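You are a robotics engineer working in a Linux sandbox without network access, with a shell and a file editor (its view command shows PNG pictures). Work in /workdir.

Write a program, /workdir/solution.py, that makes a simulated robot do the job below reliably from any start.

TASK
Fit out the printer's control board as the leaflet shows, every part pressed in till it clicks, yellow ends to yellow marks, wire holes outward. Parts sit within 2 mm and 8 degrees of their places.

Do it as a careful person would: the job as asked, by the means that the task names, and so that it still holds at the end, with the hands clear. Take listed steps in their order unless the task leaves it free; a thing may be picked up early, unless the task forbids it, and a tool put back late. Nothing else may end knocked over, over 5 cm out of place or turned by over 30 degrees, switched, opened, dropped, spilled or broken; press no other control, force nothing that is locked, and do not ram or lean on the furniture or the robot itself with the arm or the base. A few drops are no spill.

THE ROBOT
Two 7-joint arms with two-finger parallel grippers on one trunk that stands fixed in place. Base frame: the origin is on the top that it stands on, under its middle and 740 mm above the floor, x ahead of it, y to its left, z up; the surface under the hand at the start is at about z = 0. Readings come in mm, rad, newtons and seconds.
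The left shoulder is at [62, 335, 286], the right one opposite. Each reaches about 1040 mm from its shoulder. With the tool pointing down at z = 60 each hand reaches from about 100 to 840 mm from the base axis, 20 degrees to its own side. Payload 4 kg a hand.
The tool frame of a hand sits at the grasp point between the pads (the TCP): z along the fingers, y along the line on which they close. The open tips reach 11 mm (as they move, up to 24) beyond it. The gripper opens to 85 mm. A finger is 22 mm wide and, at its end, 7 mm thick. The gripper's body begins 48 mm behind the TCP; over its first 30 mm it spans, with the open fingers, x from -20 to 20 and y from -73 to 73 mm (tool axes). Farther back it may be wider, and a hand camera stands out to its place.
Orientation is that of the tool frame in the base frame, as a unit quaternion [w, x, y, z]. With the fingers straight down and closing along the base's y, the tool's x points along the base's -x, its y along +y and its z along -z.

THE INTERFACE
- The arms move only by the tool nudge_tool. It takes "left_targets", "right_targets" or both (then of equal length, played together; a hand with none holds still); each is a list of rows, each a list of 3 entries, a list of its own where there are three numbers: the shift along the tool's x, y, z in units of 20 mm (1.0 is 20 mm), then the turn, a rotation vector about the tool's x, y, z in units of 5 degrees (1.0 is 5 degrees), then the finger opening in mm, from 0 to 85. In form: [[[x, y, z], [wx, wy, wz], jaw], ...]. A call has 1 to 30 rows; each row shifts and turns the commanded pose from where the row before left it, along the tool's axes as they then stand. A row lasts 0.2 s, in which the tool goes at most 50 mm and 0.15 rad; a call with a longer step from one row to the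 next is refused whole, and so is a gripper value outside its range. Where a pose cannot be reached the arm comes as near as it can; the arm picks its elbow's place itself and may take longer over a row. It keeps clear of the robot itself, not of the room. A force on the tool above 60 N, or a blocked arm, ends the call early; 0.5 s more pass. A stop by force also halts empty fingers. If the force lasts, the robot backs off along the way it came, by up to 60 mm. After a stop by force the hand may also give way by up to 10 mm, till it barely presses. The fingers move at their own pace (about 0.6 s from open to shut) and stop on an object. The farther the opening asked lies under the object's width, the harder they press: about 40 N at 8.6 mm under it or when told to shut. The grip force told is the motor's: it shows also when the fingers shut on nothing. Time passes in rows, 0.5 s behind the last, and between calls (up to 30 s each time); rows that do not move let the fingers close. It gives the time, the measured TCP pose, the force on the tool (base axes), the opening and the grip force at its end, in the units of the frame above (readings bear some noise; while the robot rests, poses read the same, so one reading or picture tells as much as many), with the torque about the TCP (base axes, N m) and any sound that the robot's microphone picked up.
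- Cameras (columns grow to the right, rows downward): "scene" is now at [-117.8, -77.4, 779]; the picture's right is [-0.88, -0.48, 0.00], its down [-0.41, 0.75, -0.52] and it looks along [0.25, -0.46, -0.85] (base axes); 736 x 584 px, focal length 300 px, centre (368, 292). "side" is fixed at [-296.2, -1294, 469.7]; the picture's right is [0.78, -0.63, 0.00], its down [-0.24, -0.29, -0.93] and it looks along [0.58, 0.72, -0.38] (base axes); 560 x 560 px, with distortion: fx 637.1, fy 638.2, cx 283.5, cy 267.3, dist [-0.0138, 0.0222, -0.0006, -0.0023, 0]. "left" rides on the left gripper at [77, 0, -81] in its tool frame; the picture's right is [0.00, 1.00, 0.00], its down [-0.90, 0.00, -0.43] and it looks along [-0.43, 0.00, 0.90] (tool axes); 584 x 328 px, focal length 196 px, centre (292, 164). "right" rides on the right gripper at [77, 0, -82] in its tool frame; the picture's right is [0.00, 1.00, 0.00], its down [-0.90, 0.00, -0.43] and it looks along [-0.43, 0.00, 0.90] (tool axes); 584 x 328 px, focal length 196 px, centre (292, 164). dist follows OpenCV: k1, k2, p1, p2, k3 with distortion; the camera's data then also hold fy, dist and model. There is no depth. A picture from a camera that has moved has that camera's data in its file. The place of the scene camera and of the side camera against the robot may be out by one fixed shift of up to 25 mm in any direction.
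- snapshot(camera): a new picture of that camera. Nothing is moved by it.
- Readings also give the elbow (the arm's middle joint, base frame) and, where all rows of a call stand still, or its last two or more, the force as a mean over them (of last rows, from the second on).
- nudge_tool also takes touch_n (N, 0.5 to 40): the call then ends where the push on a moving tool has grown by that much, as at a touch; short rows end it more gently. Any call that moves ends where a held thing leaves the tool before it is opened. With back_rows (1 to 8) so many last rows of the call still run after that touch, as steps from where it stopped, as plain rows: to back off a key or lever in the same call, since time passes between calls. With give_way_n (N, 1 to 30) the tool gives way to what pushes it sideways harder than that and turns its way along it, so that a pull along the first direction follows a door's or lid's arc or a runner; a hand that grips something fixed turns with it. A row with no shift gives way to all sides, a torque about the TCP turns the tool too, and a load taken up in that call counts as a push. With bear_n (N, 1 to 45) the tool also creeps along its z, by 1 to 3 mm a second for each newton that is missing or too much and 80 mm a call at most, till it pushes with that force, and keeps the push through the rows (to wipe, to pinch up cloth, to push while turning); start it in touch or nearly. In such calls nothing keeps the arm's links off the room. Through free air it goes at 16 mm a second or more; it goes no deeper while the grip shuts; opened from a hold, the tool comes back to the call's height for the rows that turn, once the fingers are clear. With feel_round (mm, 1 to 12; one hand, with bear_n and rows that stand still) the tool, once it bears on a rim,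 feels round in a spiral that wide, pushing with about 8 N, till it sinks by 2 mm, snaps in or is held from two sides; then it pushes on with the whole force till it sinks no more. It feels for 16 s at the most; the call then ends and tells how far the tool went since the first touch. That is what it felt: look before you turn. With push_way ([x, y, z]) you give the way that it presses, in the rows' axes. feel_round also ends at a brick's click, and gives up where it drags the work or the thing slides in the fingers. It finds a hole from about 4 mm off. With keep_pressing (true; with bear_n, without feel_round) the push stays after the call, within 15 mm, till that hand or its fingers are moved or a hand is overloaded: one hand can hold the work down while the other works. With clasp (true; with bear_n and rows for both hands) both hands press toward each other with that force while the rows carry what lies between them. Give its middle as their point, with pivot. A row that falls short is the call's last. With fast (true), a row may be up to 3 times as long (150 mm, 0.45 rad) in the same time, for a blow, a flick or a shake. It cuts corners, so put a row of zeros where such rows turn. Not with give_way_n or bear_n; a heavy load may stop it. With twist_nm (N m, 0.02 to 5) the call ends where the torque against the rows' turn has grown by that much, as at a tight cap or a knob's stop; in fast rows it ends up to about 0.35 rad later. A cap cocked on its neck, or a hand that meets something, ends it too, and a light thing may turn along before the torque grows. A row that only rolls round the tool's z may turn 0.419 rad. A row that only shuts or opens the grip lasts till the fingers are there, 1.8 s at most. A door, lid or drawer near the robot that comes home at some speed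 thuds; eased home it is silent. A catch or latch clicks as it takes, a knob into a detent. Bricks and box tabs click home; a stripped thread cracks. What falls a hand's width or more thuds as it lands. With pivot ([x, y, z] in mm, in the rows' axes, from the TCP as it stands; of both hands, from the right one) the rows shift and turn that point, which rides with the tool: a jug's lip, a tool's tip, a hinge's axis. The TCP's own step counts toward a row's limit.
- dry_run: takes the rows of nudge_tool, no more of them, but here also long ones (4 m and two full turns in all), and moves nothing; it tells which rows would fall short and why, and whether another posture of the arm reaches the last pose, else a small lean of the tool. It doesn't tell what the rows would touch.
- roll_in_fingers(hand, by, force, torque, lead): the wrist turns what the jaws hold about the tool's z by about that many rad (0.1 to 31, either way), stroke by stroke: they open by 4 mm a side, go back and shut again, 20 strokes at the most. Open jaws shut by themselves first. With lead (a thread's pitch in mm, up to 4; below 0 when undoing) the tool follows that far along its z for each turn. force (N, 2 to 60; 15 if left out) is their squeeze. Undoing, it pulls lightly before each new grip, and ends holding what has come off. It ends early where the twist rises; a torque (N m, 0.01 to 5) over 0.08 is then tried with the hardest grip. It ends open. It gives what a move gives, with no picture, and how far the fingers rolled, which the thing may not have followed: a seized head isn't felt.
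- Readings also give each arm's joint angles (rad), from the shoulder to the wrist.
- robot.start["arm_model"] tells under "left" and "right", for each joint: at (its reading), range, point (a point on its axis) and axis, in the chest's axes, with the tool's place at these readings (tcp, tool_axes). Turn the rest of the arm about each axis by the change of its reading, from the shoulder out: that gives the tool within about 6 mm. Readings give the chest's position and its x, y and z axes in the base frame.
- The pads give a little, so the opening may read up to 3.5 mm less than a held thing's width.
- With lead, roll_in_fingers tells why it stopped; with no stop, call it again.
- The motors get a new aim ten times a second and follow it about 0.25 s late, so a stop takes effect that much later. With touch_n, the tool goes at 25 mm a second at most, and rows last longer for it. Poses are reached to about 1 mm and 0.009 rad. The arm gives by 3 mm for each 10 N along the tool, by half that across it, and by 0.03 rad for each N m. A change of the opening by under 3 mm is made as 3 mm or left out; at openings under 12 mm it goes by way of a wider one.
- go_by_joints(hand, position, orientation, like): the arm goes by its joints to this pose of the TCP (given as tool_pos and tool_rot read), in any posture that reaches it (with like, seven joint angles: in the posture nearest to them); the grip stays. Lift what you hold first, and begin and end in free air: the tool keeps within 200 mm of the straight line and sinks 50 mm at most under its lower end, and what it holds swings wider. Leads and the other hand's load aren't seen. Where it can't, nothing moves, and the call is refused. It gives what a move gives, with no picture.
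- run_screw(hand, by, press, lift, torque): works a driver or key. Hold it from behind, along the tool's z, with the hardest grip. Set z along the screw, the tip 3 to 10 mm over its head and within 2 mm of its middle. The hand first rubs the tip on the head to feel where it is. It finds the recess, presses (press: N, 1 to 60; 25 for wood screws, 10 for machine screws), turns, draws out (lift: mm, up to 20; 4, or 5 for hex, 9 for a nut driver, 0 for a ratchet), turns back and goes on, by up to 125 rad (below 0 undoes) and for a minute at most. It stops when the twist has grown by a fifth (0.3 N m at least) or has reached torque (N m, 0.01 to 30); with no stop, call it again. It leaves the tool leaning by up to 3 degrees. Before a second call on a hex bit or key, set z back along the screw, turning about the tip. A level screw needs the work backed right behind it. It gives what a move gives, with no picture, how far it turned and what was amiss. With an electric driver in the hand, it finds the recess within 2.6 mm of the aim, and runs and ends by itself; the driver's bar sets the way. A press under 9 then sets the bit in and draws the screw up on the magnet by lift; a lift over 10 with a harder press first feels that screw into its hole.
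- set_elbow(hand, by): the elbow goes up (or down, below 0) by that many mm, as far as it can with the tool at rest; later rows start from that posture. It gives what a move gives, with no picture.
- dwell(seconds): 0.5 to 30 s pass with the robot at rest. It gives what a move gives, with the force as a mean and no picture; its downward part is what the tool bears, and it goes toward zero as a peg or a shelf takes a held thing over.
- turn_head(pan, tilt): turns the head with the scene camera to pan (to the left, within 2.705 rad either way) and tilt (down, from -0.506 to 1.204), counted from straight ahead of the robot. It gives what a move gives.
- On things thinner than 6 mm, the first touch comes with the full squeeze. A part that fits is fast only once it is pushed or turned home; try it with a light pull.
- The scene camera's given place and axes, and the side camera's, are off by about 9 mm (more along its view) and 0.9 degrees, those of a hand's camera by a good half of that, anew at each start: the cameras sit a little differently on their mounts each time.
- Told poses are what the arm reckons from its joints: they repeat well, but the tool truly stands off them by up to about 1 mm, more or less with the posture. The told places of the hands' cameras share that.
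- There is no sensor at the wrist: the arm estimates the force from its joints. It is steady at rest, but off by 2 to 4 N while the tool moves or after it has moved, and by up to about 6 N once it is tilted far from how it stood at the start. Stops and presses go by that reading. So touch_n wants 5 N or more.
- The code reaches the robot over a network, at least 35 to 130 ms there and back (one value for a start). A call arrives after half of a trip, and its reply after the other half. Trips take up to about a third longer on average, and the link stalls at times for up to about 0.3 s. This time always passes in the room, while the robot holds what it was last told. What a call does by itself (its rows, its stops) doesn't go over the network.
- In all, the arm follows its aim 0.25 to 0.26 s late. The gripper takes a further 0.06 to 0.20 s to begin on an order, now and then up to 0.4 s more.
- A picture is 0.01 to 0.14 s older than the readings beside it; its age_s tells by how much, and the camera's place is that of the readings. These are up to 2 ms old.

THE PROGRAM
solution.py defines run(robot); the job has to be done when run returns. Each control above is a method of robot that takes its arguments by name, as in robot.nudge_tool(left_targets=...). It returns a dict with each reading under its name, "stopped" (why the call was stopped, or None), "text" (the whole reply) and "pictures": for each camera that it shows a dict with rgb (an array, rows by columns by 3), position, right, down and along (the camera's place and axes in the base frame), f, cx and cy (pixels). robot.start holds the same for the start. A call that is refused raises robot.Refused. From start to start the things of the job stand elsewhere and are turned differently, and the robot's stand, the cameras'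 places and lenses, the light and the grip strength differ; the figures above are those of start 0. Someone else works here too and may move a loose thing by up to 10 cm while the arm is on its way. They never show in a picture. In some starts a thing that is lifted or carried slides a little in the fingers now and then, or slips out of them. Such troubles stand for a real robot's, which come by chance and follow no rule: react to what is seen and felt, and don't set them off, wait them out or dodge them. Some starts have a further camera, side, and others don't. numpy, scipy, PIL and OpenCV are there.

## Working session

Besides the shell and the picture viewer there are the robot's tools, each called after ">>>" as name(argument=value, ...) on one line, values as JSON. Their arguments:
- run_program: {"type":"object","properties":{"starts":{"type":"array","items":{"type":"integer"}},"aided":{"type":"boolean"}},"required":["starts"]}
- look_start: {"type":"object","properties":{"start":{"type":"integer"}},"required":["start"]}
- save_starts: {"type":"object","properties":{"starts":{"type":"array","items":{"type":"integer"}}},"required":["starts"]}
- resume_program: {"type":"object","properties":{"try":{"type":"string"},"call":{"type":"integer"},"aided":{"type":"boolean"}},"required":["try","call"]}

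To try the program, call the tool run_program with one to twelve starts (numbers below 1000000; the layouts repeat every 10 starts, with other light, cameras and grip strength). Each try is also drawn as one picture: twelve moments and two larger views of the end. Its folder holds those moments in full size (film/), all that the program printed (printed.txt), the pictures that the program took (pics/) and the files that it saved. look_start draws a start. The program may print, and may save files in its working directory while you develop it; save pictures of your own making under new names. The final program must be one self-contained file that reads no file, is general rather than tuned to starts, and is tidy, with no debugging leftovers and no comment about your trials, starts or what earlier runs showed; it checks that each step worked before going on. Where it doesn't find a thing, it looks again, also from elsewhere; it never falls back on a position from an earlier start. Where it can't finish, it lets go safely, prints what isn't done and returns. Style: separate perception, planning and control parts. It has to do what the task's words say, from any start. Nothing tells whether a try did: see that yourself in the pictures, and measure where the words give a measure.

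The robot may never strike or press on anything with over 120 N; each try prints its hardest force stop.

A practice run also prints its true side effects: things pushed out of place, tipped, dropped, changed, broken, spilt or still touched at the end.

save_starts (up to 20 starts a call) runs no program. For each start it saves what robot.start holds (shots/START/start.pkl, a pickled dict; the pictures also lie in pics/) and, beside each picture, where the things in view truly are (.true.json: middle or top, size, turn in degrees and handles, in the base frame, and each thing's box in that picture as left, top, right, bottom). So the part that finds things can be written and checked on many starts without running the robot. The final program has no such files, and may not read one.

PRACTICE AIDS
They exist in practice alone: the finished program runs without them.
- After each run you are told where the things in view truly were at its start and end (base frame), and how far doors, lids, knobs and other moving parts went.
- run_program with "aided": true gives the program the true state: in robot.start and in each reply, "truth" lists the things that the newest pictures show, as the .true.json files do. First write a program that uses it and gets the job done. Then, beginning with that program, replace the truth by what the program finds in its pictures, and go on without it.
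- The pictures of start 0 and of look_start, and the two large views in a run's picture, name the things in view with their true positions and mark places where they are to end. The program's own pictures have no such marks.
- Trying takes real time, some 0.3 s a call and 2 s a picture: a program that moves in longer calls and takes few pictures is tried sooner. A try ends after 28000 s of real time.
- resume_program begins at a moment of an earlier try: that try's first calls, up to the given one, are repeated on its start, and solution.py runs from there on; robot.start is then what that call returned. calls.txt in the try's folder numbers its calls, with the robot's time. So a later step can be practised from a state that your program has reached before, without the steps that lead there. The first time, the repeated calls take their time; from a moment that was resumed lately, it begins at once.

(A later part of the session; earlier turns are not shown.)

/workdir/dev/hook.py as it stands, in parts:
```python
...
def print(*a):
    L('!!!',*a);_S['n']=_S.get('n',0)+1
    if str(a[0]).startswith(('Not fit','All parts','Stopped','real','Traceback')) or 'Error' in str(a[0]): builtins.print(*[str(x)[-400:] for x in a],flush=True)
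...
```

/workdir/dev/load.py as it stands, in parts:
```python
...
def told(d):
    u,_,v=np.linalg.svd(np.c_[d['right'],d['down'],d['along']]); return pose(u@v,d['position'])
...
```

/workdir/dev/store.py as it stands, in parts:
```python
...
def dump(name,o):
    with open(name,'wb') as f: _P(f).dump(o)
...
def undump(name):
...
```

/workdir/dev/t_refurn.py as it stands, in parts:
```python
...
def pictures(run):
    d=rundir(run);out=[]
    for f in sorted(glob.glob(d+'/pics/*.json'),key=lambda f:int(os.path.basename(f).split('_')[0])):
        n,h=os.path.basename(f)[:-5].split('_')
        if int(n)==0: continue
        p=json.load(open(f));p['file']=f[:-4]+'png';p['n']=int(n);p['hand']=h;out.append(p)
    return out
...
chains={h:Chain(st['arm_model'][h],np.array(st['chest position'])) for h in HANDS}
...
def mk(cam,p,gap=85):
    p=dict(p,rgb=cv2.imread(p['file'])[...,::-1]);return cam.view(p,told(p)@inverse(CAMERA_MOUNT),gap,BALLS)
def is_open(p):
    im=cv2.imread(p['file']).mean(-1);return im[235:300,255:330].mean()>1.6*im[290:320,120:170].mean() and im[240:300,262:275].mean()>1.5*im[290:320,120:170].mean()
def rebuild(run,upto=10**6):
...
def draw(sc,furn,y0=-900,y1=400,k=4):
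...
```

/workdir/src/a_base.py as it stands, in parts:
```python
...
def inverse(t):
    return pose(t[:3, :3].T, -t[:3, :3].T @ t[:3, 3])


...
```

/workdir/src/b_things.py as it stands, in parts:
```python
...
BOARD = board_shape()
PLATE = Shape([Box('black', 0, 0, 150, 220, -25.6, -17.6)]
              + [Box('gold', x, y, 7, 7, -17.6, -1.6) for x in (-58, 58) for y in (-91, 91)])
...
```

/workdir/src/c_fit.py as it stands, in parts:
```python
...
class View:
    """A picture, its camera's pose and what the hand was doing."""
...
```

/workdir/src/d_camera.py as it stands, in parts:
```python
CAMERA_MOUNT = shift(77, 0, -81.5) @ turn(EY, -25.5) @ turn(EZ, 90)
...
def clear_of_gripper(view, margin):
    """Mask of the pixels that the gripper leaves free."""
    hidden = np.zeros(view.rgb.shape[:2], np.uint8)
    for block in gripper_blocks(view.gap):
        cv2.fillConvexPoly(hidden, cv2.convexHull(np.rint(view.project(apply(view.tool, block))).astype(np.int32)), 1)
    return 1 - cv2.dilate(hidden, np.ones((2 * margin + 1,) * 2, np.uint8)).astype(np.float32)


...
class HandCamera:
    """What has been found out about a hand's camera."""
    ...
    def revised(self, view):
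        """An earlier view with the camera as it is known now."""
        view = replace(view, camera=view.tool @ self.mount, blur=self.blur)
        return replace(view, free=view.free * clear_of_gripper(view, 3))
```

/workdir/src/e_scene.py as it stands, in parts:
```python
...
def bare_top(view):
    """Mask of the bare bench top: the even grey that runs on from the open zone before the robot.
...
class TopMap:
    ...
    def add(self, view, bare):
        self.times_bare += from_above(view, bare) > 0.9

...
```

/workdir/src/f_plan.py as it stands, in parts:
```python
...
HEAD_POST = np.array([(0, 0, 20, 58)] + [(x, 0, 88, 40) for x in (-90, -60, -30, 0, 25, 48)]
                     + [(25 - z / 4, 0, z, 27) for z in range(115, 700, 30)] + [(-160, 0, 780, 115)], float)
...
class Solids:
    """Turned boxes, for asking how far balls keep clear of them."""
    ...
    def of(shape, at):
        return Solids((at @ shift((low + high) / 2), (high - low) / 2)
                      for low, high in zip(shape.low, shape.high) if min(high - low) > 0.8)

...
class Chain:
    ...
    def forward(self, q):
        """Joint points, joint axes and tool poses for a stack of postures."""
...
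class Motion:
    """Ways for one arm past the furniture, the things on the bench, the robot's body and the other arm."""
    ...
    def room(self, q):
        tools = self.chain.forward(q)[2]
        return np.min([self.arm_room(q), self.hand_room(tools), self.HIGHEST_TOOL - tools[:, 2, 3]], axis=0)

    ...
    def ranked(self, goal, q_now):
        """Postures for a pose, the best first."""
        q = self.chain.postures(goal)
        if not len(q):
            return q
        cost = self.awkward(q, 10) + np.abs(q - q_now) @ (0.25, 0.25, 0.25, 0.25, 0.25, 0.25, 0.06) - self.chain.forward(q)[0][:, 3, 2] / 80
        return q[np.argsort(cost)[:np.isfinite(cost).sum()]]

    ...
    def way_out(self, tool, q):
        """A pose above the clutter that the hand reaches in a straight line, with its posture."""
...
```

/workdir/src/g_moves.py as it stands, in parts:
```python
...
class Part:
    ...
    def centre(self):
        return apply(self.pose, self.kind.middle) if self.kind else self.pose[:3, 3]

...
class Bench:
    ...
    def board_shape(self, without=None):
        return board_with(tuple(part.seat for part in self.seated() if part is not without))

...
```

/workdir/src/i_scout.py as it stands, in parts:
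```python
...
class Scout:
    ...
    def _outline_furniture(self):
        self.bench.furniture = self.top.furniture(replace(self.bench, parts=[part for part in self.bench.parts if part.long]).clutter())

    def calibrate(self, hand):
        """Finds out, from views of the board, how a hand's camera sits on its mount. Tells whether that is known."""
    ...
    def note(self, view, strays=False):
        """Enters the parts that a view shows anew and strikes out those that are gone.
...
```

>>> resume_program(try="043_start152", call=1003)

```text
start 152: the program ran to its end; ended at 2021 s after 0 calls; force stops 0; side effects: none; picture: runs/044_start152/film.png
truly, at the start (base frame, mm): stepper driver middle [373.0, -98.0, 7.0], turned 26.0 degrees; stepper driver middle [372.0, -69.0, 7.0], turned -14.0 degrees; stepper driver middle [130.0, -297.0, 11.0], turned -73.0 degrees; stepper driver middle [345.0, -282.0, 11.0], turned -130.0 degrees; extruder driver middle [126.0, 142.0, 7.0], turned 161.0 degrees; blade fuse middle [148.0, -395.0, 3.0], turned 29.0 degrees; blade fuse middle [127.0, -42.0, 3.0], turned -173.0 degrees; blade fuse middle [96.0, -395.0, 3.0], turned 143.0 degrees; wide terminal block middle [98.0, -122.0, 7.0], turned 68.0 degrees; wide terminal block middle [450.0, -563.0, 7.0], turned -34.0 degrees; narrow terminal block middle [389.0, -181.0, 6.0], turned 104.0 degrees; narrow terminal block middle [355.0, -655.0, 6.0], turned 152.0 degrees; plug-in relay middle [133.0, -190.0, 8.0], turned 79.0 degrees; radio module middle [160.0, -656.0, 8.0], turned 46.0 degrees; fan bridge middle [333.0, -499.0, 20.0], turned -90.0 degrees; leaflet middle [555.0, -187.0, 133.0], turned -100.0 degrees
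truly, at the end (base frame, mm): stepper driver middle [281.0, -310.0, 40.0], turned -91.0 degrees; stepper driver middle [281.0, -250.0, 40.0], turned -90.0 degrees; stepper driver middle [281.0, -220.0, 40.0], turned -90.0 degrees; stepper driver middle [281.0, -280.0, 40.0], turned -90.0 degrees; extruder driver middle [281.0, -340.0, 40.0], turned -90.0 degrees; blade fuse middle [241.0, -202.0, 38.0], turned 90.0 degrees; blade fuse middle [241.0, -226.0, 38.0], turned 90.0 degrees; wide terminal block middle [98.0, -122.0, 7.0], turned 68.0 degrees; wide terminal block middle [450.0, -563.0, 7.0], turned -34.0 degrees; narrow terminal block middle [197.0, -342.0, 39.0], turned -90.0 degrees; narrow terminal block middle [380.0, -285.0, 6.0], turned -90.0 degrees; plug-in relay middle [239.0, -310.0, 39.0], turned 90.0 degrees; radio module middle [241.0, -350.0, 37.0], turned -90.0 degrees; fan bridge middle [333.0, -499.0, 20.0], turned -90.0 degrees; thing middle [524.0, -720.0, 83.0], turned 90.0 degrees; leaflet middle [555.0, -187.0, 133.0], turned -100.0 degrees
{'stopped': None, 't': 2021.3, 'right_tool_pos': [510.4, -493.1, 197.6], 'right_tool_rot': [0.082, 0.948, -0.29, 0.104], 'right_wrist_force': [0.0, 0.5, -1.4], 'right_moment': [-0.09, -0.15, 0.09], 'right_finger_gap': 25.9, 'right_grip_force': 0.1, 'right_joint angles': [-0.361, 0.393, -0.168, 1.791, 0.344, 0.794, -0.602], 'right_elbow': [208.1, -391.9, 675.2]}
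t: 2021.3
left_tool_pos: [169.8, 739.3, 380.5]
left_tool_rot: [-0.001, 0.708, -0.707, 0.001]
left_wrist_force: [0.1, 2.3, 0.3]
left_moment: [-0.3, 0.01, -0.18]
left_finger_gap: 27.6
left_grip_force: 0.1
left_joint angles: [-1.73, 0.319, -0.609, 1.299, 0.178, 1.576, 2.714]
left_elbow: [33.1, 455.9, 6
```

```bash
cd /workdir; cp dev/solution_042.py solution.py; cat /tmp/refurn.txt
```

```text
43.152 (array([[   0.99,    0.15,    0.  ,  456.7 ],
       [  -0.15,    0.99,    0.  , -170.  ],
       [   0.  ,    0.  ,    1.  ,    0.  ],
       [   0.  ,    0.  ,    0.  ,    1.  ]]), np.float64(222.0))
43.142 None
```

View /workdir/pics/m.png

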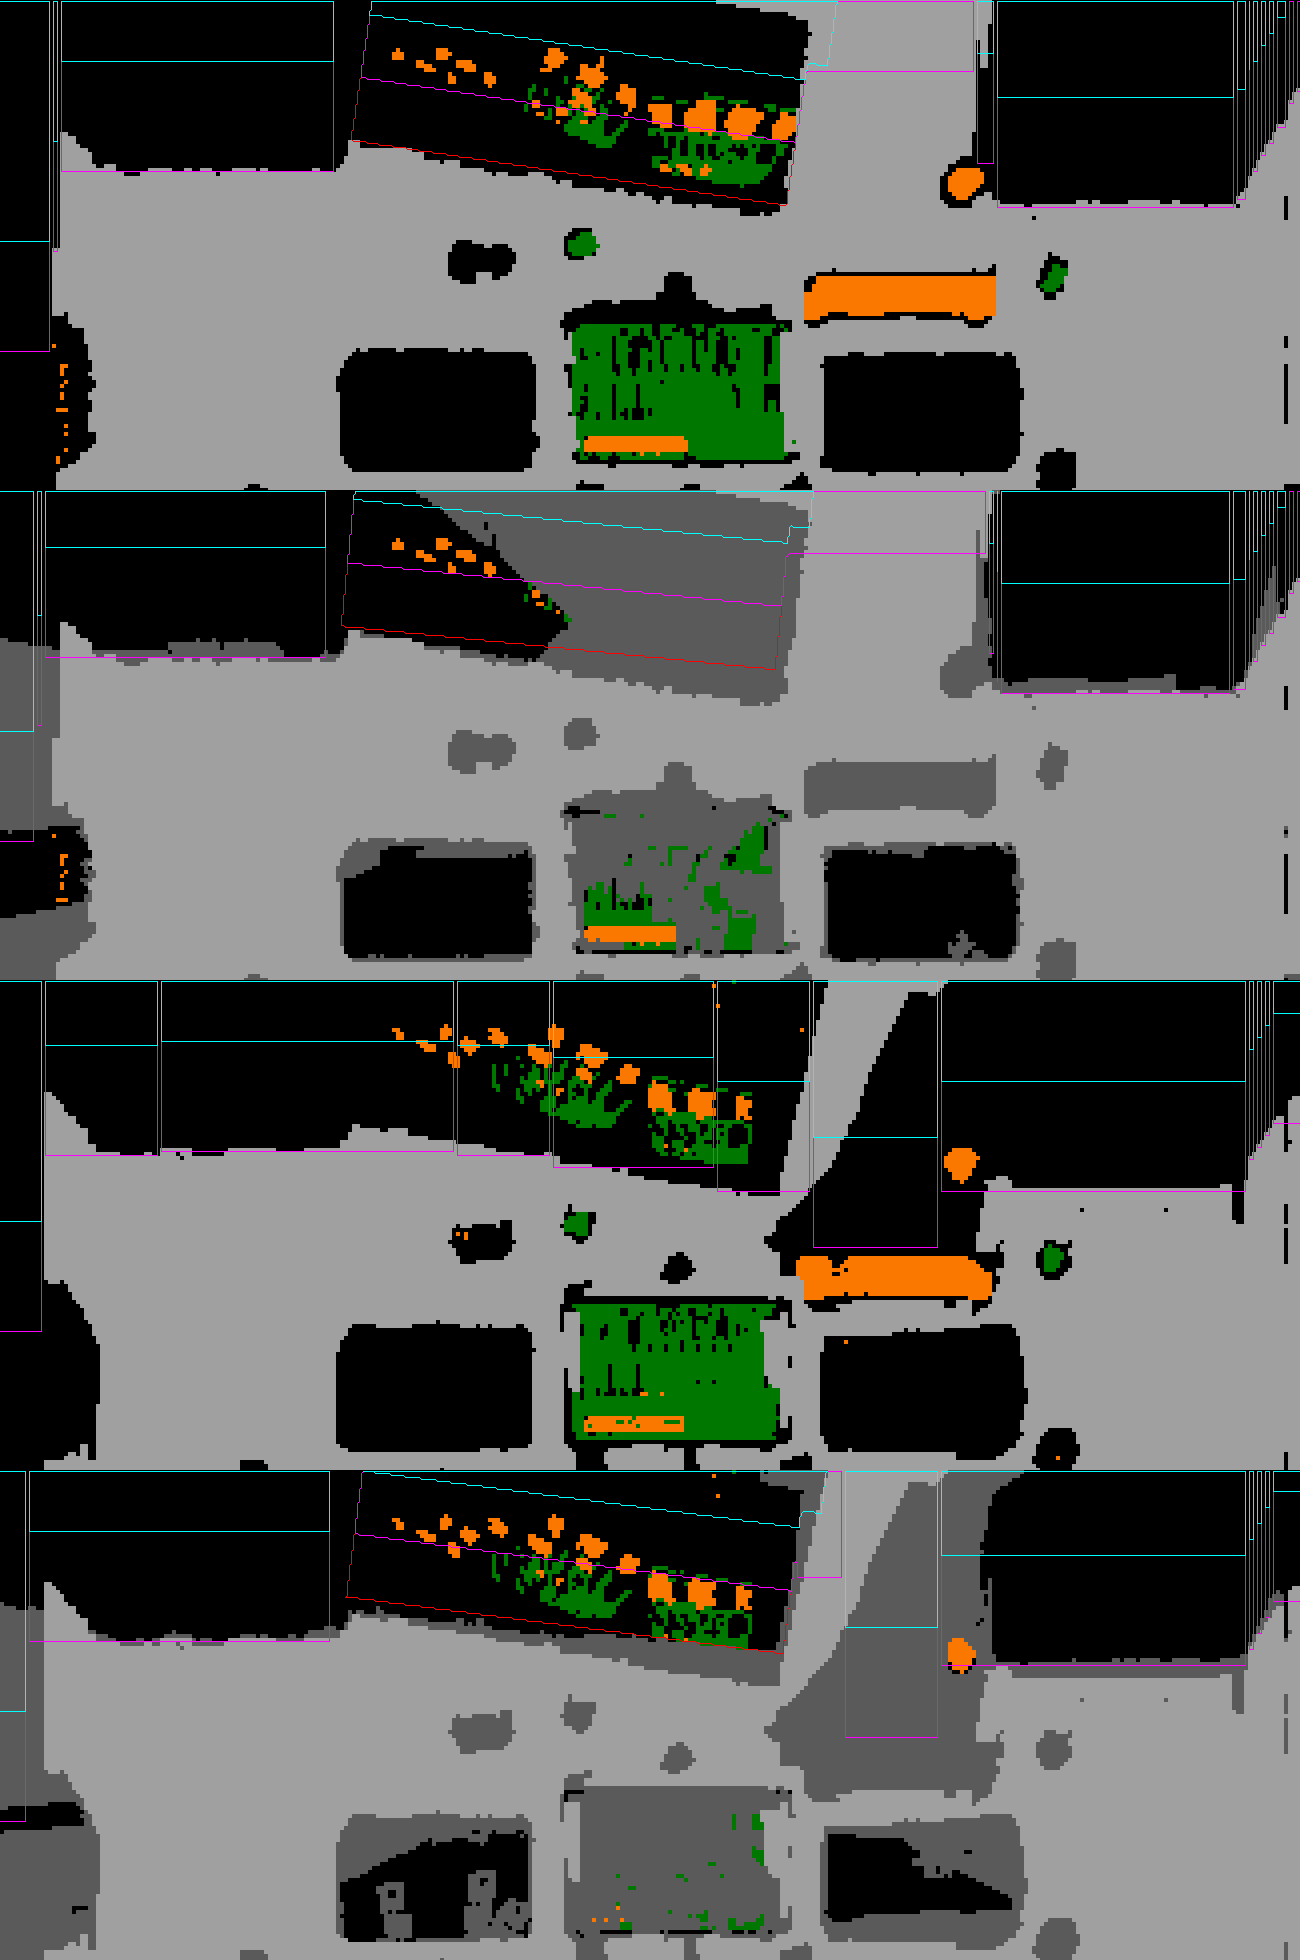

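```bash
cd /workdir; cat > dev/t_swing.py <<'E'
from t_refurn import *
bench,top,mount=undump('/tmp/furn_43.152.pkl')
ch=chains['right'];P={p['n']:p for p in pictures('43.152')}
T=lambda n: told(P[n])@inverse(CAMERA_MOUNT)
print(T(1067),T(1073))
q1=np.array([-0.361,0.393,-0.168,1.791,0.344,0.794,-0.602])
m=Motion(ch,bench.furniture,Solids.of(PLATE,bench.board)+Solids.of(BOARD,bench.board),np.vstack([chains['left'].column,HEAD_POST]),26)
print('limits',ch.limits)
print('start',m.ranked(T(1067),q1)[:5])
goal=T(1073)
for post in m.ranked(goal,q1)[:8]:
    a=m.way_out(goal,post)
    if a is None: print('no way',post);continue
    q=np.linspace(q1,a[1],12);print(post,a[1],a[0][:3,3]);print('   room',m.room(q).round(0));print('   ',ch.forward(q)[2][::2,:3,3].round(0).tolist())
E
dev/py dev/t_swing.py; grep -h JOINTS runs/04[01]*/log.txt | wc -l; grep -h JOINTS runs/04[01]*/log.txt | cut -c1-230 | head -30
```

```text
[[   0.01   -1.      0.    380.82]
 [  -0.99   -0.01    0.17 -289.1 ]
 [  -0.17   -0.01   -0.99   63.53]
 [   0.      0.      0.      1.  ]] [[  -0.01    1.      0.02  380.  ]
 [   0.87    0.02   -0.49 -248.56]
 [  -0.49    0.01   -0.87   58.97]
 [   0.      0.      0.      1.  ]]
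limits [[-3.05  3.05]
 [-2.2   2.2 ]
 [-3.05  3.05]
 [ 0.03  2.53]
 [-3.05  3.05]
 [-2.04  2.04]
 [-3.05  3.05]]
start [[-0.42  0.55 -0.5   2.24  0.22  0.41 -1.79]
 [-0.04  0.49 -0.    2.25 -0.41  0.44 -1.15]
 [ 0.35  0.52  0.52  2.27 -0.82  0.59 -0.72]
 [-0.69  0.71 -0.92  2.23  0.78  0.55 -2.35]
 [ 0.65  0.65  0.97  2.28 -1.05  0.83 -0.46]]
[0.63 0.67 0.   2.05 0.58 0.82 0.47] [ 0.61  0.53 -0.03  2.01  0.53  0.98  0.57] [ 380.   -248.56  118.97]
   room [36. 40.  4.  5.  9. 16. 28. 40. 35. 32. 29. 28.]
    [[511.0, -493.0, 197.0], [500.0, -430.0, 174.0], [481.0, -374.0, 155.0], [455.0, -327.0, 140.0], [426.0, -290.0, 129.0], [395.0, -260.0, 121.0]]
[ 0.35  0.72 -0.4   2.03  0.82  0.98  0.23] [ 0.3   0.59 -0.46  2.    0.72  1.11  0.36] [ 380.   -248.56  118.97]
   room [36. 40.  6.  6. 11. 19. 31. 38. 34. 31. 29. 28.]
    [[511.0, -493.0, 197.0], [496.0, -428.0, 172.0], [473.0, -373.0, 153.0], [447.0, -328.0, 138.0], [419.0, -291.0, 128.0], [392.0, -261.0, 121.0]]
[0.92 0.7  0.41 2.06 0.27 0.72 0.8 ] [0.94 0.55 0.43 2.02 0.29 0.89 0.84] [ 380.   -248.56  118.97]
   room [36. 39.  3.  1.  4. 12. 24. 34. 30. 28. 28. 28.]
    [[511.0, -493.0, 197.0], [501.0, -430.0, 171.0], [482.0, -375.0, 150.0], [456.0, -329.0, 134.0], [426.0, -291.0, 124.0], [395.0, -261.0, 119.0]]
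[ 0.11  0.85 -0.79  2.03  1.01  1.21  0.03] [ 0.05  0.72 -0.86  1.99  0.89  1.3   0.16] [ 380.   -248.56  118.97]
   room [36. 39. 11.  6. 12. 21. 34. 31. 29. 28. 28. 28.]
    [[511.0, -493.0, 197.0], [488.0, -425.0, 165.0], [458.0, -370.0, 142.0], [430.0, -328.0, 129.0], [405.0, -293.0, 122.0], [387.0, -263.0, 119.0]]
[ 1.18  0.81  0.81  2.07 -0.15  0.7   1.23] [ 1.25  0.68  0.91  2.03 -0.06  0.86  1.22] [ 380.   -248.56  118.97]
   room [36. 37.  5. -5. -3.  5. 18. 18. 17. 19. 23. 28.]
    [[511.0, -493.0, 197.0], [496.0, -431.0, 159.0], [472.0, -377.0, 131.0], [444.0, -334.0, 116.0], [417.0, -297.0, 110.0], [392.0, -264.0, 114.0]]
[-0.04  1.04 -1.1   2.02  1.15  1.47 -0.12] [-0.09  0.92 -1.19  1.98  1.03  1.54 -0.02] [ 380.   -248.56  118.97]
   room [36. 37. 10.  7. 14. 25. 22. 21. 21. 23. 25. 28.]
    [[511.0, -493.0, 197.0], [475.0, -418.0, 153.0], [436.0, -364.0, 127.0], [405.0, -326.0, 116.0], [386.0, -295.0, 113.0], [380.0, -265.0, 116.0]]
[ 1.35  0.98  1.14  2.07 -0.54  0.81  1.64] [ 1.42  0.89  1.27  2.04 -0.42  0.94  1.62] [ 380.   -248.56  118.97]
   room [ 36.  37.  14. -10.  -7.   2.  -2.  -2.   1.   8.  17.  28.]
    [[511.0, -493.0, 197.0], [482.0, -432.0, 141.0], [448.0, -384.0, 106.0], [417.0, -346.0, 92.0], [396.0, -312.0, 93.0], [384.0, -272.0, 108.0]]
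[-0.12  1.27 -1.38  2.02  1.26  1.77 -0.24] [-0.15  1.16 -1.47  1.98  1.14  1.83 -0.18] [ 380.   -248.56  118.97]
   room [36. 34.  3.  9. 18. 14. 13. 14. 17. 20. 24. 28.]
    [[511.0, -493.0, 197.0], [459.0, -408.0, 139.0], [408.0, -354.0, 112.0], [375.0, -321.0, 105.0], [364.0, -294.0, 108.0], [372.0, -265.0, 114.0]]
12
    JOINTS right other [2.17, 0.34, -0.73, 2.18, 0.72, 1.8, 2.93] [1.79, -1.45, 0.44, 2.26, 0.93, 0.86, 2.25] [1.17, -0.99, 0.92, 2.27, 2.63, -0.6, 0.68] 85.2
    JOINTS right other [2.09, -0.86, 0.14, 2.43, 1.35, 0.74, 2.96] [2.95, -1.25, 0.12, 2.43, 0.81, 0.49, 2.95] [1.24, -0.64, 0.54, 2.44, 1.93, -1.66, 2.3] 25.2
    JOINTS right other [1.4, -0.68, -0.56, 1.81, 0.28, 1.87, -2.54] [0.54, -1.59, -0.54, 1.87, 0.92, 1.94, -2.95] [2.4, 0.52, -1.22, 1.86, -0.86, 1.84, -0.42] 85.1
    JOINTS right refused [0.49, 0.68, 0.79, 1.77, 0.62, 1.5, -0.77] [0.84, 0.87, 1.09, 2.15, 0.75, 1.62, -1.79] [0.87, 0.91, 1.16, 2.15, 0.74, 1.57, -1.74] 24.4
    JOINTS right refused [2.62, -0.22, 0.25, 1.97, -0.33, 1.43, -2.5] [2.95, -1.07, 0.25, 1.55, -0.78, 1.94, -2.35] [2.93, -1.07, 0.26, 1.55, -0.79, 1.96, -2.33] 44.3
    JOINTS right refused [-0.03, -0.97, 0.01, 1.88, 0.4, 1.47, 1.46] [1.92, -0.97, -0.95, 1.75, 1.11, 1.88, 2.95] [1.81, -1.09, -0.82, 1.74, 1.01, 1.7, 3.06] 85.1
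    JOINTS right other [2.17, -0.39, -0.51, 1.79, -0.04, 1.04, 0.64] [1.09, -1.25, -0.13, 2.02, -0.44, 0.75, 2.07] [2.87, -0.45, -0.64, 2.0, 1.34, 2.0, 0.26] 85.1
    JOINTS right other [0.91, -0.57, 0.22, 2.43, 1.14, 0.47, -2.91] [1.68, -0.97, 0.03, 2.43, 1.14, 0.16, -2.9] [0.43, -0.86, 0.17, 2.44, -1.48, 1.19, -0.21] 85.2
    JOINTS right other [1.77, -0.46, 0.48, 1.88, 1.27, 1.86, -1.73] [2.18, -1.2, -0.49, 1.76, 1.35, 1.91, -1.21] [0.15, -0.47, 1.1, 1.8, -1.2, 1.68, 1.0] 25.0
    JOINTS right refused [1.76, -0.19, 0.08, 1.74, -2.13, -1.52, -0.01] [1.94, -0.16, -0.07, 2.43, -1.22, -1.68, 0.55] [1.86, -0.15, -0.13, 2.43, -1.21, -1.67, 0.54] 25.0
    JOINTS right other [0.57, -0.43, -0.13, 1.46, 0.95, 1.9, 0.33] [0.4, -1.15, 0.12, 1.63, 1.26, 1.94, -0.71] [-0.37, -0.88, 0.66, 1.64, 0.52, 1.18, -0.13] 85.2
    JOINTS right refused [2.97, 0.2, 0.76, 2.43, 0.88, 1.94, -2.91] [2.72, 0.7, 0.37, 2.36, 0.24, 0.93, -2.81] [2.76, 0.72, 0.42, 2.37, 0.21, 0.92, -2.78] 24.8
```

```bash
cd /workdir; cat > dev/t_swing2.py <<'E'
from t_refurn import *
sc,cam,rest,strips,first=rebuild('43.152')
ch=chains['right'];q1=np.array([-0.361,0.393,-0.168,1.791,0.344,0.794,-0.602]);q2=np.array([0.61,0.53,-0.03,2.01,0.53,0.98,0.57])
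q=np.linspace(q1,q2,14);out=[draw(sc,first)]
def room(f): return Motion(ch,f,Solids(),np.vstack([chains['left'].column,HEAD_POST]),26).room(q).round(0)
def lf(f): return f.items[0][0][:3,3].round(0),f.items[0][1]
print('first',room(first),lf(first));last=None
for p in rest:
    if p['n']>1067: break
    if is_open(p):
        v=mk(cam,p);sc.top.add(v,bare_top(v));sc._outline_furniture();s=f'{room(sc.bench.furniture)} {lf(sc.bench.furniture)}'
        if s!=last: print(p['n'],s)
        last=s
out.append(draw(sc,sc.bench.furniture));dump('/tmp/furn152b.pkl',(sc.bench,sc.top,cam.mount))
cv2.imwrite('/workdir/pics/m.png',np.vstack(out))
E
time dev/py dev/t_swing2.py
```

```text
first [ 19.  15. -15. -17. -13.  -8.   0.  12.  26.  37.  34.  32.  30.  30.] (array([ 604., -192.,   99.]), array([ 80., 222., 160.]))
74 [ 19.  15. -15. -17. -13.  -8.   0.  12.  26.  37.  34.  32.  30.  30.] (array([ 604., -192.,   99.]), array([ 80., 222., 160.]))
123 [ 15.  12. -15. -20. -16.  -9.  -0.  12.  27.  37.  34.  32.  30.  30.] (array([ 607., -194.,   99.]), array([ 80., 220., 160.]))
127 [ 22.  16. -18. -13. -10.  -5.   4.  15.  30.  37.  34.  32.  30.  30.] (array([ 608., -194.,   99.]), array([ 80., 224., 160.]))
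368 [ 23.  19. -14. -13. -10.  -5.   4.  15.  30.  37.  34.  32.  30.  30.] (array([ 608., -192.,   99.]), array([ 80., 222., 160.]))
real	0m40.585s
user	0m39.463s
sys	0m1.065s
```

View /workdir/pics/m.png

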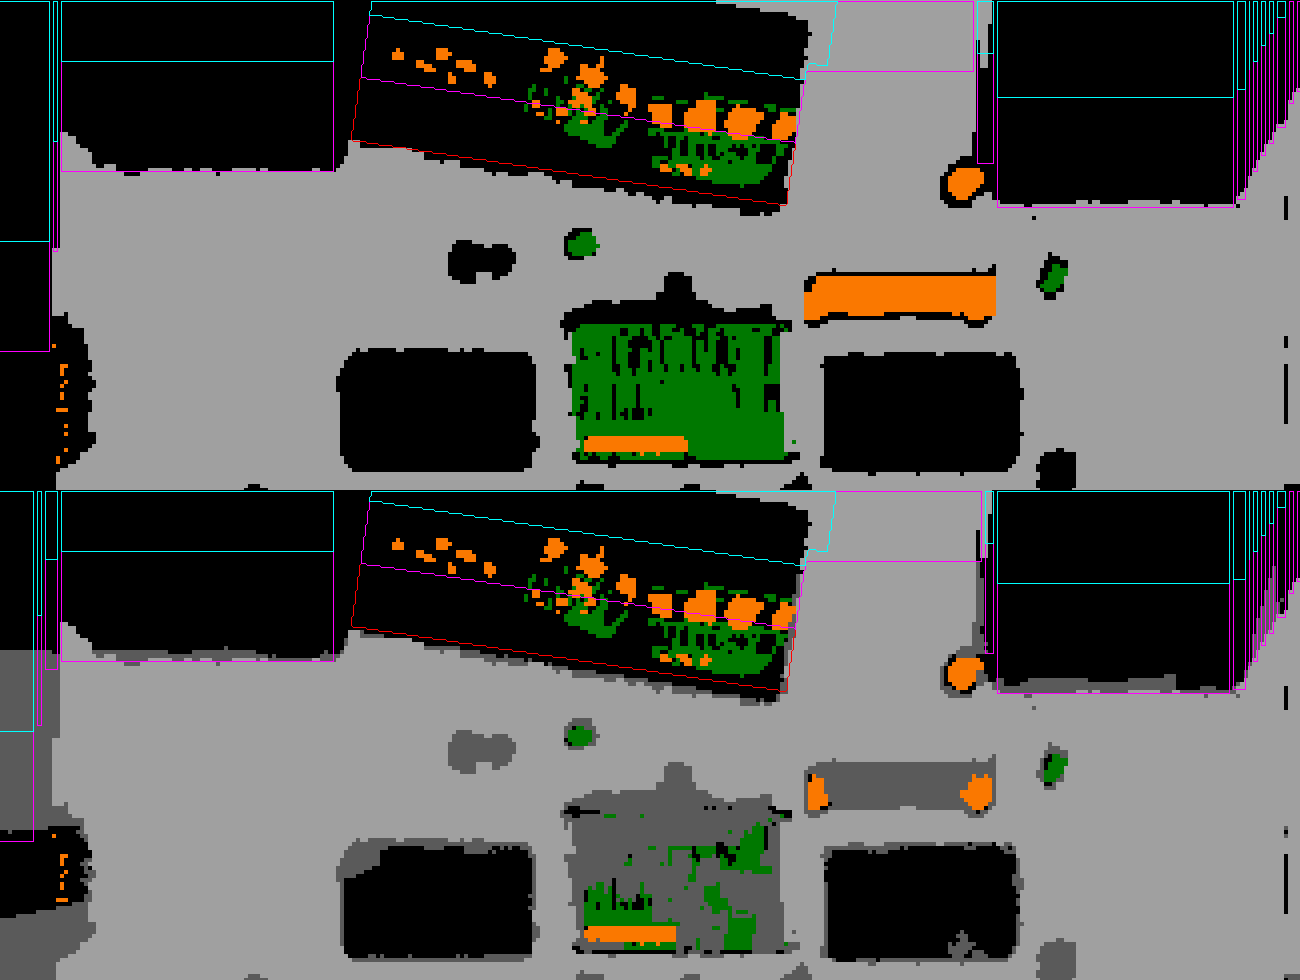

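```bash
cd /workdir; cat src/j_work.py
```

```text
# ======================================================================================
# Control: picking, laying down and pressing in
# ======================================================================================

PROBE_FORCE, FEEL_FORCE, PRESS_FORCE = 15.0, 18.0, 34.0


class Handling:
    """Carries out one move of one part; here with a rough hold, after which the part has to be read anew."""

    def __init__(self, crew, scout, part, move):
        self.crew, self.scout, self.bench = crew, scout, crew.bench
        self.part, self.move, self.kind, self.handle = part, move, part.kind, move.grasp.handle
        self.arm = crew.arms[move.hand]
        self.picked_at = None

    def carry_out(self):
        try:
            self._reach()
            self._take()
            self._bring()
        except MISHAPS:
            if self.arm.load is not None:
                self._put_back()
            if self.part not in self.bench.parts:
                self.scout.lost_at += [self.picked_at[:3, 3], self.arm.tool[:3, 3]]
                self.scout.dropped.append((self.part, self.arm.dropped_near))
            raise

    def _go(self, tool):
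        self.crew.go(self.arm.hand, tool)

    def _reach(self):
        """Brings the open fingers to just before the part."""
        if not self.scout.calibrate(self.arm.hand):
            raise Trouble(f'the {self.arm.hand} camera could not be brought over the board')
        self.crew.park(other_hand(self.arm.hand))
        self.arm.open_to(self.handle.width + 2 * self.move.opening)
        self._go(hover_over(self.part.pose @ self.move.grasp.tool))

    def _get_round(self):
        tool = self.part.pose @ self.move.grasp.tool
        steps = ((3, 26), (2, 20), (1, 14), (0.5, 9), (0, 5), (0, 2), (0, 0))
        left = self.arm.feel_along([shift(0, 0, up) @ tool @ shift(0, 0, -back) for up, back in steps], 11)
        if left > 3.5 and not self.arm.readings['stopped']:
            left = self.arm.feel_along(straight(self.arm.tool, tool, 2), 11)
        if left > 3.5:
            self._let_go_where_it_lies('the fingers did not get round')

    def _take(self):
        self._get_round()
        self.arm.grip(0)
        if self.arm.gap < 3:
            self._let_go_where_it_lies('the fingers closed beside')
        self._lift(np.array([(*apply(inverse(self.arm.tool), self.part.centre), 18)]))

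    def _lift(self, load):
        self.picked_at, holder = self.arm.tool, self.bench.holder_round(self.part)
        if holder is not None:
            self._pull_out(holder)
        self.bench.parts.remove(self.part)
        self.arm.load = load
        for way in way_up(self.part, replace(self.bench, holders=[]).clutter()):
            self.arm.line(shift(way) @ self.arm.tool, 10)

    def _pull_out(self, holder):
        """Draws the part's pins out of a holder, which is light and would come along if it were not held."""
        toward_middle = -np.sign(apply(inverse(holder), self.part.centre)[0]) * holder[:3, 0]
        loose = False
        with contextlib.suppress(NoWay), self.crew.holding_down(other_hand(self.arm.hand), holder, self.part.centre):
            loose = self.arm.work_loose(toward_middle)
        if not loose:
            self._let_go_where_it_lies('the holder did not give up')

    def _let_go_where_it_lies(self, why):
        self.arm.open_to(max(self.arm.gap, self.handle.width + 2 * self.move.opening))
        self.arm.draw_back(hover_over(self.arm.tool))
        trouble = Trouble(f'{why} the {self.part.name}')
        self.part.forget()
        raise trouble

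    def _bring(self):
        self._lay_down(self.move.end @ inverse(self.move.start) @ self.picked_at, 0.0)

    def _lay_down(self, tool, floor):
        """Lowers the hand to about this pose, till the part rests at the floor's height, and lets go."""
        self._go(shift(0, 0, 25) @ tool)
        self._lower(tool)
        self.part.pose = tool @ inverse(self.picked_at) @ self.part.pose
        self.bench.parts.append(self.part)
        self._release(self.move.opening)
        self.part.forget()

    def _lower(self, tool):
        self.arm.feel_along([shift(0, 0, z) @ tool for z in (17, 13, 10, 7, 4.5, 2.5, 1, 0, -0.5)], 10)

    def _put_back(self):
        """Lays the part down where it was taken, or failing that right under the hand."""
        with contextlib.suppress(Trouble):
            self._lay_down(self.picked_at, self.part.hull[:, 2].min())
        with contextlib.suppress(Trouble):
            if self.arm.load is not None:
                self.arm.let_go()
        self.part.forget()

    def _release(self, opening, about=None):
        """Opens the fingers and draws them back; if a pose is given, from evenly round a part that stands there."""
        arm = self.arm
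        arm.open_to(max(12.0, self.handle.width + 2 * opening))
        aside = 0 if about is None else apply(inverse(arm.tool) @ about, self.handle.middle)[1]
        if abs(aside) > 0.8:
            arm.line(arm.tool @ shift(0, np.clip(aside, -2.5, 2.5), 0))
        arm.draw_back(hover_over(arm.tool))


class FineHandling(Handling):
    """A move by one of the part's handles, in which its pose is kept track of: to a new rest, or into its seat."""

    held = first_sound = None

    def _look(self):
        return self.crew.look(self.arm.hand)

    def _tool_for(self, at, height=0.0):
        """The tool pose that has the held part so high over a pose."""
        return shift(0, 0, height) @ at @ inverse(self.held)

    def _confirm(self, least):
        """Refines the lying part's pose from a new view."""
        reading = confirm(self.kind, self.part.pose, self._look(), self.bench.scenery(self.part))
        if reading.explained < least or not same_pose(self.kind, reading.pose, self.part.pose, 4, 10):
            return False
        self.part.pose = reading.pose
        return True

    def _take(self):
        arm, part = self.arm, self.part
        if not self._confirm(0.2):
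            part.forget()
            raise Trouble(f'the {self.kind.name} no longer lies as it was seen')
        self._get_round()
        self._confirm(0.2)
        tool = part.pose @ self.move.grasp.tool
        if apart(arm.tool, tool)[0] > 0.7 and not arm.readings['stopped']:
            arm.line(tool, 2, touch_n=10)
        if self.bench.holder_round(part) is not None:
            arm.line(shift(0, 0, -4) @ tool, 0.7, touch_n=7)
            arm.line(shift(0, 0, 0.5) @ arm.tool)
        self.held = self._squared(inverse(arm.tool) @ part.pose)
        arm.grip(self.handle.width)
        if not -3.6 < arm.gap - self.handle.width < 1.8:
            self._let_go_where_it_lies('the fingers did not close rightly on')
        self._lift(placed(self.kind.balls(), self.held))

    def _squared(self, held):
        """The part's pose in the tool once the pads have closed on its handle."""
        middle, axis = apply(held, self.handle.middle), held[:3, self.handle.axis]
        square = pose(Rotation.align_vectors([np.sign(axis[1]) * EY], [axis])[0].as_matrix())
        return shift(middle * (1, 0, 1)) @ square @ shift(-middle) @ held

    def _read_hold(self):
        """Looks how the part sits in the fingers; tells whether it was seen there."""
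        reading = read_in_hand(self.kind, self.handle, self.held, self._look())
        if reading.explained > GOOD_READING:
            self.held, self.arm.load = reading.pose, placed(self.kind.balls(), reading.pose)
        return reading.explained > GOOD_READING

    def _bring(self):
        if self.move.seat:
            self._insert()
        else:
            self._lay_down(self._tool_for(self.move.end), 0.0)

    def _lay_down(self, tool, floor):
        self._go(shift(0, 0, 25) @ tool)
        if not self.kind.pale:
            self._read_hold()
        self._lower(shift(0, 0, max(floor - apply(tool @ self.held, self.kind.hull)[:, 2].min(), -0.8)) @ tool)
        flat = resting(self.kind, self.arm.tool @ self.held, [0.0], 15)
        self.part.pose = self.arm.tool @ self.held if flat is None else flat
        self.bench.parts.append(self.part)
        self._release(self.move.opening)
        if flat is None or not self.part.sure or not self._confirm(GOOD_READING):
            self.part.forget()

    def _insert(self):
        arm = self.arm
        self._check_hold()
        self.first_sound = len(arm.sounds)
        goal = self._aim()
        free = arm.force
        with contextlib.suppress(Slipped):
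            self._press_home(goal, min(len(self.part.failures), 2))
            if not self._clicked():
                arm.ease(free)
        if not self._clicked():
            arm.draw_back(shift(0, 0, 32) @ arm.tool)
            raise Trouble(f'the {self.kind.name} did not click in')
        clutter, arm.load = self.bench.clutter(), None
        self.part.pose, self.part.seat, self.part.checked = self.move.end, self.move.seat, False
        self.bench.parts.append(self.part)
        arm.ease(free)
        self._release(release_opening(arm.tool, self.handle.width, clutter), goal)

    def _check_hold(self):
        """Shows the held part to the camera against plain ground, and makes sure that it can still be seated so."""
        arm, middle = self.arm, apply(self.held, self.kind.middle)
        poses = (tool for ground in self.bench.backdrops(self.kind) for tool in itertools.islice(
            showing_poses(self.crew.motion(arm.hand), arm.camera.mount, self._tool_for(self.move.end, 60), middle, ground), 0, 8, 4))
        for tool in poses:
            with contextlib.suppress(NoWay):
                self._go(tool)
                if self._read_hold():
                    break
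        if not has_room(self._tool_for(self.move.end), self.handle.width, self.bench.clutter(), -1.0):
            raise Trouble(f'the {self.kind.name} has slid too far in the fingers')

    def _aim(self):
        """Brings the part to just over its seat, as the camera shows the board; gives the seat's pose."""
        arm, travel, board = self.arm, self.kind.travel, self.bench.board
        in_board, goal = inverse(board) @ self.move.end, self.move.end
        self._go(self._tool_for(goal, travel + 24))
        for heights in ((19, 14, 10, 7), (5,)):
            view = self._look()
            view = without(view, Solids.of(self.kind.shape, view.tool @ self.held).corners(), 4)
            goal = locate_board(self.bench.board_shape(), board, view, np.array(self.move.seat.place)) @ in_board
            arm.feel_along([self._tool_for(goal, travel + z) for z in heights], 11)
        for z in (3.2, 1.5):
            if not arm.readings['stopped']:
                arm.line(self._tool_for(goal, travel + z), touch_n=11)
        return goal

    def _offset(self, goal):
        """How far the part is beside its seat, and how far its pins are in."""
        x, y, z = (inverse(goal) @ self.arm.tool @ self.held)[:3, 3]
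        return np.hypot(x, y), self.kind.travel - z

    def _clicked(self):
        sounds = ''.join(self.arm.sounds[self.first_sound:])
        return sounds.rfind('snap') > sounds.rfind('pop')

    def _press_home(self, goal, attempt):
        """Presses lightly, feels for the holes if the pins stand on the rim, and presses hard only once they are in."""
        arm, travel = self.arm, self.kind.travel
        if self._clicked() or self._offset(goal)[1] < -3.5:
            return
        arm.press(PROBE_FORCE, 4)
        aside, depth = self._offset(goal)
        if not self._clicked() and aside < 3 and -2.5 < depth < 1.7:
            arm.press(FEEL_FORCE, 3, feel_round=2 + 0.5 * attempt)
        for force in (PRESS_FORCE, PRESS_FORCE + 3 * attempt):
            aside, depth = self._offset(goal)
            pins_in = aside < (3.2 if depth > 4 else 1.9 + 0.5 * attempt) and 1.3 - 0.4 * attempt < depth < travel + 4
            if pins_in and not self._clicked():
                arm.press(force, max(travel - depth, 1))


# ======================================================================================
# The job
# ======================================================================================

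class Job:
    """Fills the board's seats in the leaflet's order."""

    PATIENCE = 30

    def __init__(self, robot):
        self.bench = Bench(stepped_block(OPEN_ZONE[1] + 5, -2000, 2000))
        self.crew = Crew(robot, self.bench)
        self.scout = Scout(self.crew, self.bench, robot.start['pictures']['scene'])
        self.spent = dict.fromkeys(leaflet_seats(), 0)

    def work(self):
        self.scout.survey()
        shoulder = self.crew.arms[self.scout.main].chain.shoulder
        order = sorted(self.spent, key=lambda seat: (seat.step, abs(apply(self.bench.board, seat.place)[1] - shoulder[1])))
        self.spent = dict.fromkeys(order, 0)
        while seat := self._next_seat():
            self.spent[seat] += 1
            try:
                self._next_move(seat)
            except MISHAPS as trouble:
                print(f'{seat.label}: {trouble}')
                self.crew.parked.clear()
                self.spent[seat] += self.PATIENCE // 2 if isinstance(trouble, NotFound) else 2

    def _next_seat(self):
        """The first open seat, once the finished steps have been looked over; all of them if a part was heard to pop out."""
        popped, self.crew.sounds[:] = 'pop' in ''.join(self.crew.sounds), []
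        for part in self.bench.seated():
            part.checked &= not popped
        while True:
            seat = next((seat for seat, spent in self.spent.items() if spent < self.PATIENCE and not self.bench.is_filled(seat)), None)
            due = [part for part in self.bench.seated() if not part.checked and (popped or not seat or part.seat.step != seat.step)]
            if not due:
                return seat
            self.scout.check_seats([part for part in due if part.seat.step == due[0].seat.step])

    def _planner(self, planner, part, *more):
        motions = {hand: self.crew.motion(hand, True) for hand in HANDS}
        costs = {hand: np.inf if hand in self.scout.blind else 1.2 * (hand != self.scout.main) + (not arm.camera.calibrated)
                 for hand, arm in self.crew.arms.items()}
        return planner(self.bench, motions, costs, part, *more)

    def _next_move(self, seat):
        self.scout.look_for_dropped()
        part, goal = self.scout.find(seat.kind), self.bench.board @ seat.pose
        if part.kind and same_pose(seat.kind, part.pose, goal, 1.2, 5):
            part.pose, part.seat, part.checked = goal, seat, False
            return
        part, move = self._choose_move(part, seat)
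        try:
            (Handling if move.rough else FineHandling)(self.crew, self.scout, part, move).carry_out()
        except MISHAPS:
            part.failures.append(move)
            raise

    def _choose_move(self, part, seat):
        """The part's next move; if it offers no hold, that of a neighbour that may be in its way."""
        def gap(other):
            return other.solids().clearance(np.r_[part.centre, 0], 999)[()]
        neighbours = sorted((other for other in self.bench.loose() if other is not part and gap(other) < 110), key=gap)
        move = self._own_move(part, seat, False)
        for other in neighbours[:3]:
            if not move and not other.checked and other in self.bench.parts:
                self.scout.inspect(other)
        move = move or part in self.bench.parts and self._own_move(part, seat, True)
        if move:
            return part, move
        for other in neighbours:
            if other.kind and other.checked and other in self.bench.parts:
                move = self._planner(MovePlanner, other, next(own for own in self.spent if own.kind is other.kind)).move_aside()
                if move:
                    return other, move
        part.forget()
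        part.failures.append(None)
        raise Trouble(f'no grasp was found for the {seat.kind.name}')

    def _own_move(self, part, seat, or_rough):
        """A move by a handle; a rough one first where the part is hard to read or to take where it lies."""
        def fine():
            return self._planner(MovePlanner, part, seat).next_move() if part.kind is seat.kind else None

        def rough():
            return None if part.long else self._planner(ShiftPlanner, part).next_move()
        failed_here = sum(move is not None and apart(move.start, part.pose)[0] < 20 for move in part.failures)
        cramped = self.bench.clutter(part).clearance(np.r_[part.centre, 0])[()] < 25
        if not part.kind or failed_here % 3 == 2 or (cramped and not part.sure and not failed_here):
            return rough() or fine()
        return fine() or (rough() if or_rough else None)

    def finish(self):
        """Takes both hands clear and tells what is left undone."""
        self.crew.parked.clear()
        for hand, arm in self.crew.arms.items():
            with contextlib.suppress(*MISHAPS):
                if arm.load is not None:
                    arm.let_go()
                self.crew.park(hand)
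        undone = [f'{seat.label} ({seat.kind.name})' for seat in self.spent if not self.bench.is_filled(seat)]
        print('Not fitted: ' + ', '.join(undone) if undone else 'All parts are fitted.')


def run(robot):
    job = Job(robot)
    try:
        job.work()
    except MISHAPS as trouble:
        print(f'Stopped: {trouble}')
    finally:
        job.finish()
```

```bash
cd /workdir; cat >> dev/t_refurn.py <<'E'
_M={}
def gap_of(p):
    if not _M:
        for g in (85,60,50,42,35,28,22,15,8):
            v=View(np.zeros((328,584,3),'f'),CAMERA_MOUNT,196.,np.array([291.5,163.5]),.6,np.eye(4),g,'right');_M[g]=clear_of_gripper(v,0)==0
    im=np.minimum(cv2.imread(p['file']).mean(-1),70);return min(_M,key=lambda g:im[_M[g]].mean())
def replay(run,upto=10**6):
    """yields the scout after each open view of either hand"""
    sc,cam,rest,strips,first=rebuild(run);yield sc,None,None
    cams={'right':cam,'left':HandCamera('left')};P=pictures(run);L=[p for p in P if p['hand']=='left'][:6]
    if L:
        views=[mk(cams['left'],p) for p in L]
        for _ in range(3):
            cams['left'].mount,_,cams['left'].blur=calibrate(sc.bench.board_shape(),views,sc.bench.board,1);views=[cams['left'].revised(v) for v in views]
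    for p in P:
        if rest[0]['n']<=p['n']<=upto and p not in L and gap_of(p)==85:
            v=mk(cams[p['hand']],p);sc.note(v);sc._outline_furniture();yield sc,p,v
E
cat > dev/t_swing2.py <<'E'
from t_refurn import *
ch=chains['right'];q1=np.array([-0.361,0.393,-0.168,1.791,0.344,0.794,-0.602]);q2=np.array([0.61,0.53,-0.03,2.01,0.53,0.98,0.57])
q=np.linspace(q1,q2,14);out=[];last=None;ns=[]
def room(f): return Motion(ch,f,Solids(),np.vstack([chains['left'].column,HEAD_POST]),26).room(q).round(0)
def lf(f): return f.items[0][0][:3,3].round(0),f.items[0][1]
for sc,p,v in replay('43.152',1067):
    s=f'{room(sc.bench.furniture)} {lf(sc.bench.furniture)} {[x.centre.round(0) for x in sc.bench.parts if x.long]}';p and ns.append(p['n'])
    if s!=last: print(p and (p['n'],p['hand']),s)
    last=s
print(ns)
out.append(draw(sc,sc.bench.furniture));dump('/tmp/furn152b.pkl',(sc.bench,sc.top))
cv2.imwrite('/workdir/pics/m.png',np.vstack(out))
E
time dev/py dev/t_swing2.py
```

```text
None [ 19.  15. -15. -17. -13.  -8.   0.  12.  26.  37.  34.  32.  30.  30.] (array([ 604., -192.,   99.]), array([ 80., 222., 160.])) [array([ 337., -497.,    9.])]
(123, 'right') [ 15.  12. -15. -20. -16.  -9.  -0.  12.  27.  37.  34.  32.  30.  30.] (array([ 607., -194.,   99.]), array([ 80., 220., 160.])) [array([ 337., -497.,    9.])]
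(127, 'right') [ 22.  16. -18. -13. -10.  -5.   4.  15.  30.  37.  34.  32.  30.  30.] (array([ 608., -194.,   99.]), array([ 80., 224., 160.])) [array([ 337., -497.,    9.])]
(368, 'right') [ 23.  19. -14. -13. -10.  -5.   4.  15.  30.  37.  34.  32.  30.  30.] (array([ 608., -192.,   99.]), array([ 80., 222., 160.])) [array([ 337., -497.,    9.])]
(838, 'right') [36. 40. 30. 30. 34. 39. 40. 40. 40. 37. 34. 32. 30. 30.] (array([ 644., -285.,   99.]), array([ 80., 136., 160.])) [array([ 337., -497.,    9.]), array([ 472., -239.,    9.])]
(1003, 'right') [36. 40. 30. 30. 34. 39. 40. 40. 40. 37. 34. 32. 30. 30.] (array([ 644., -285.,   99.]), array([ 80., 136., 160.])) [array([ 338., -513.,    9.]), array([ 472., -239.,    9.])]
[74, 76, 79, 121, 123, 127, 211, 214, 216, 255, 260, 262, 264, 267, 272, 285, 289, 291, 293, 295, 302, 308, 310, 340, 344, 348, 350, 352, 354, 356, 358, 361, 366, 368, 378, 381, 386, 485, 487, 489, 492, 499, 501, 506, 508, 539, 541, 543, 550, 552, 557, 632, 637, 672, 674, 679, 773, 776, 826, 833, 838, 840, 846, 850, 857, 930, 935, 956, 958, 960, 962, 1001, 1003, 1009, 1038, 1040, 1044]
real	1m11.320s
user	1m4.859s
sys	0m3.203s
```

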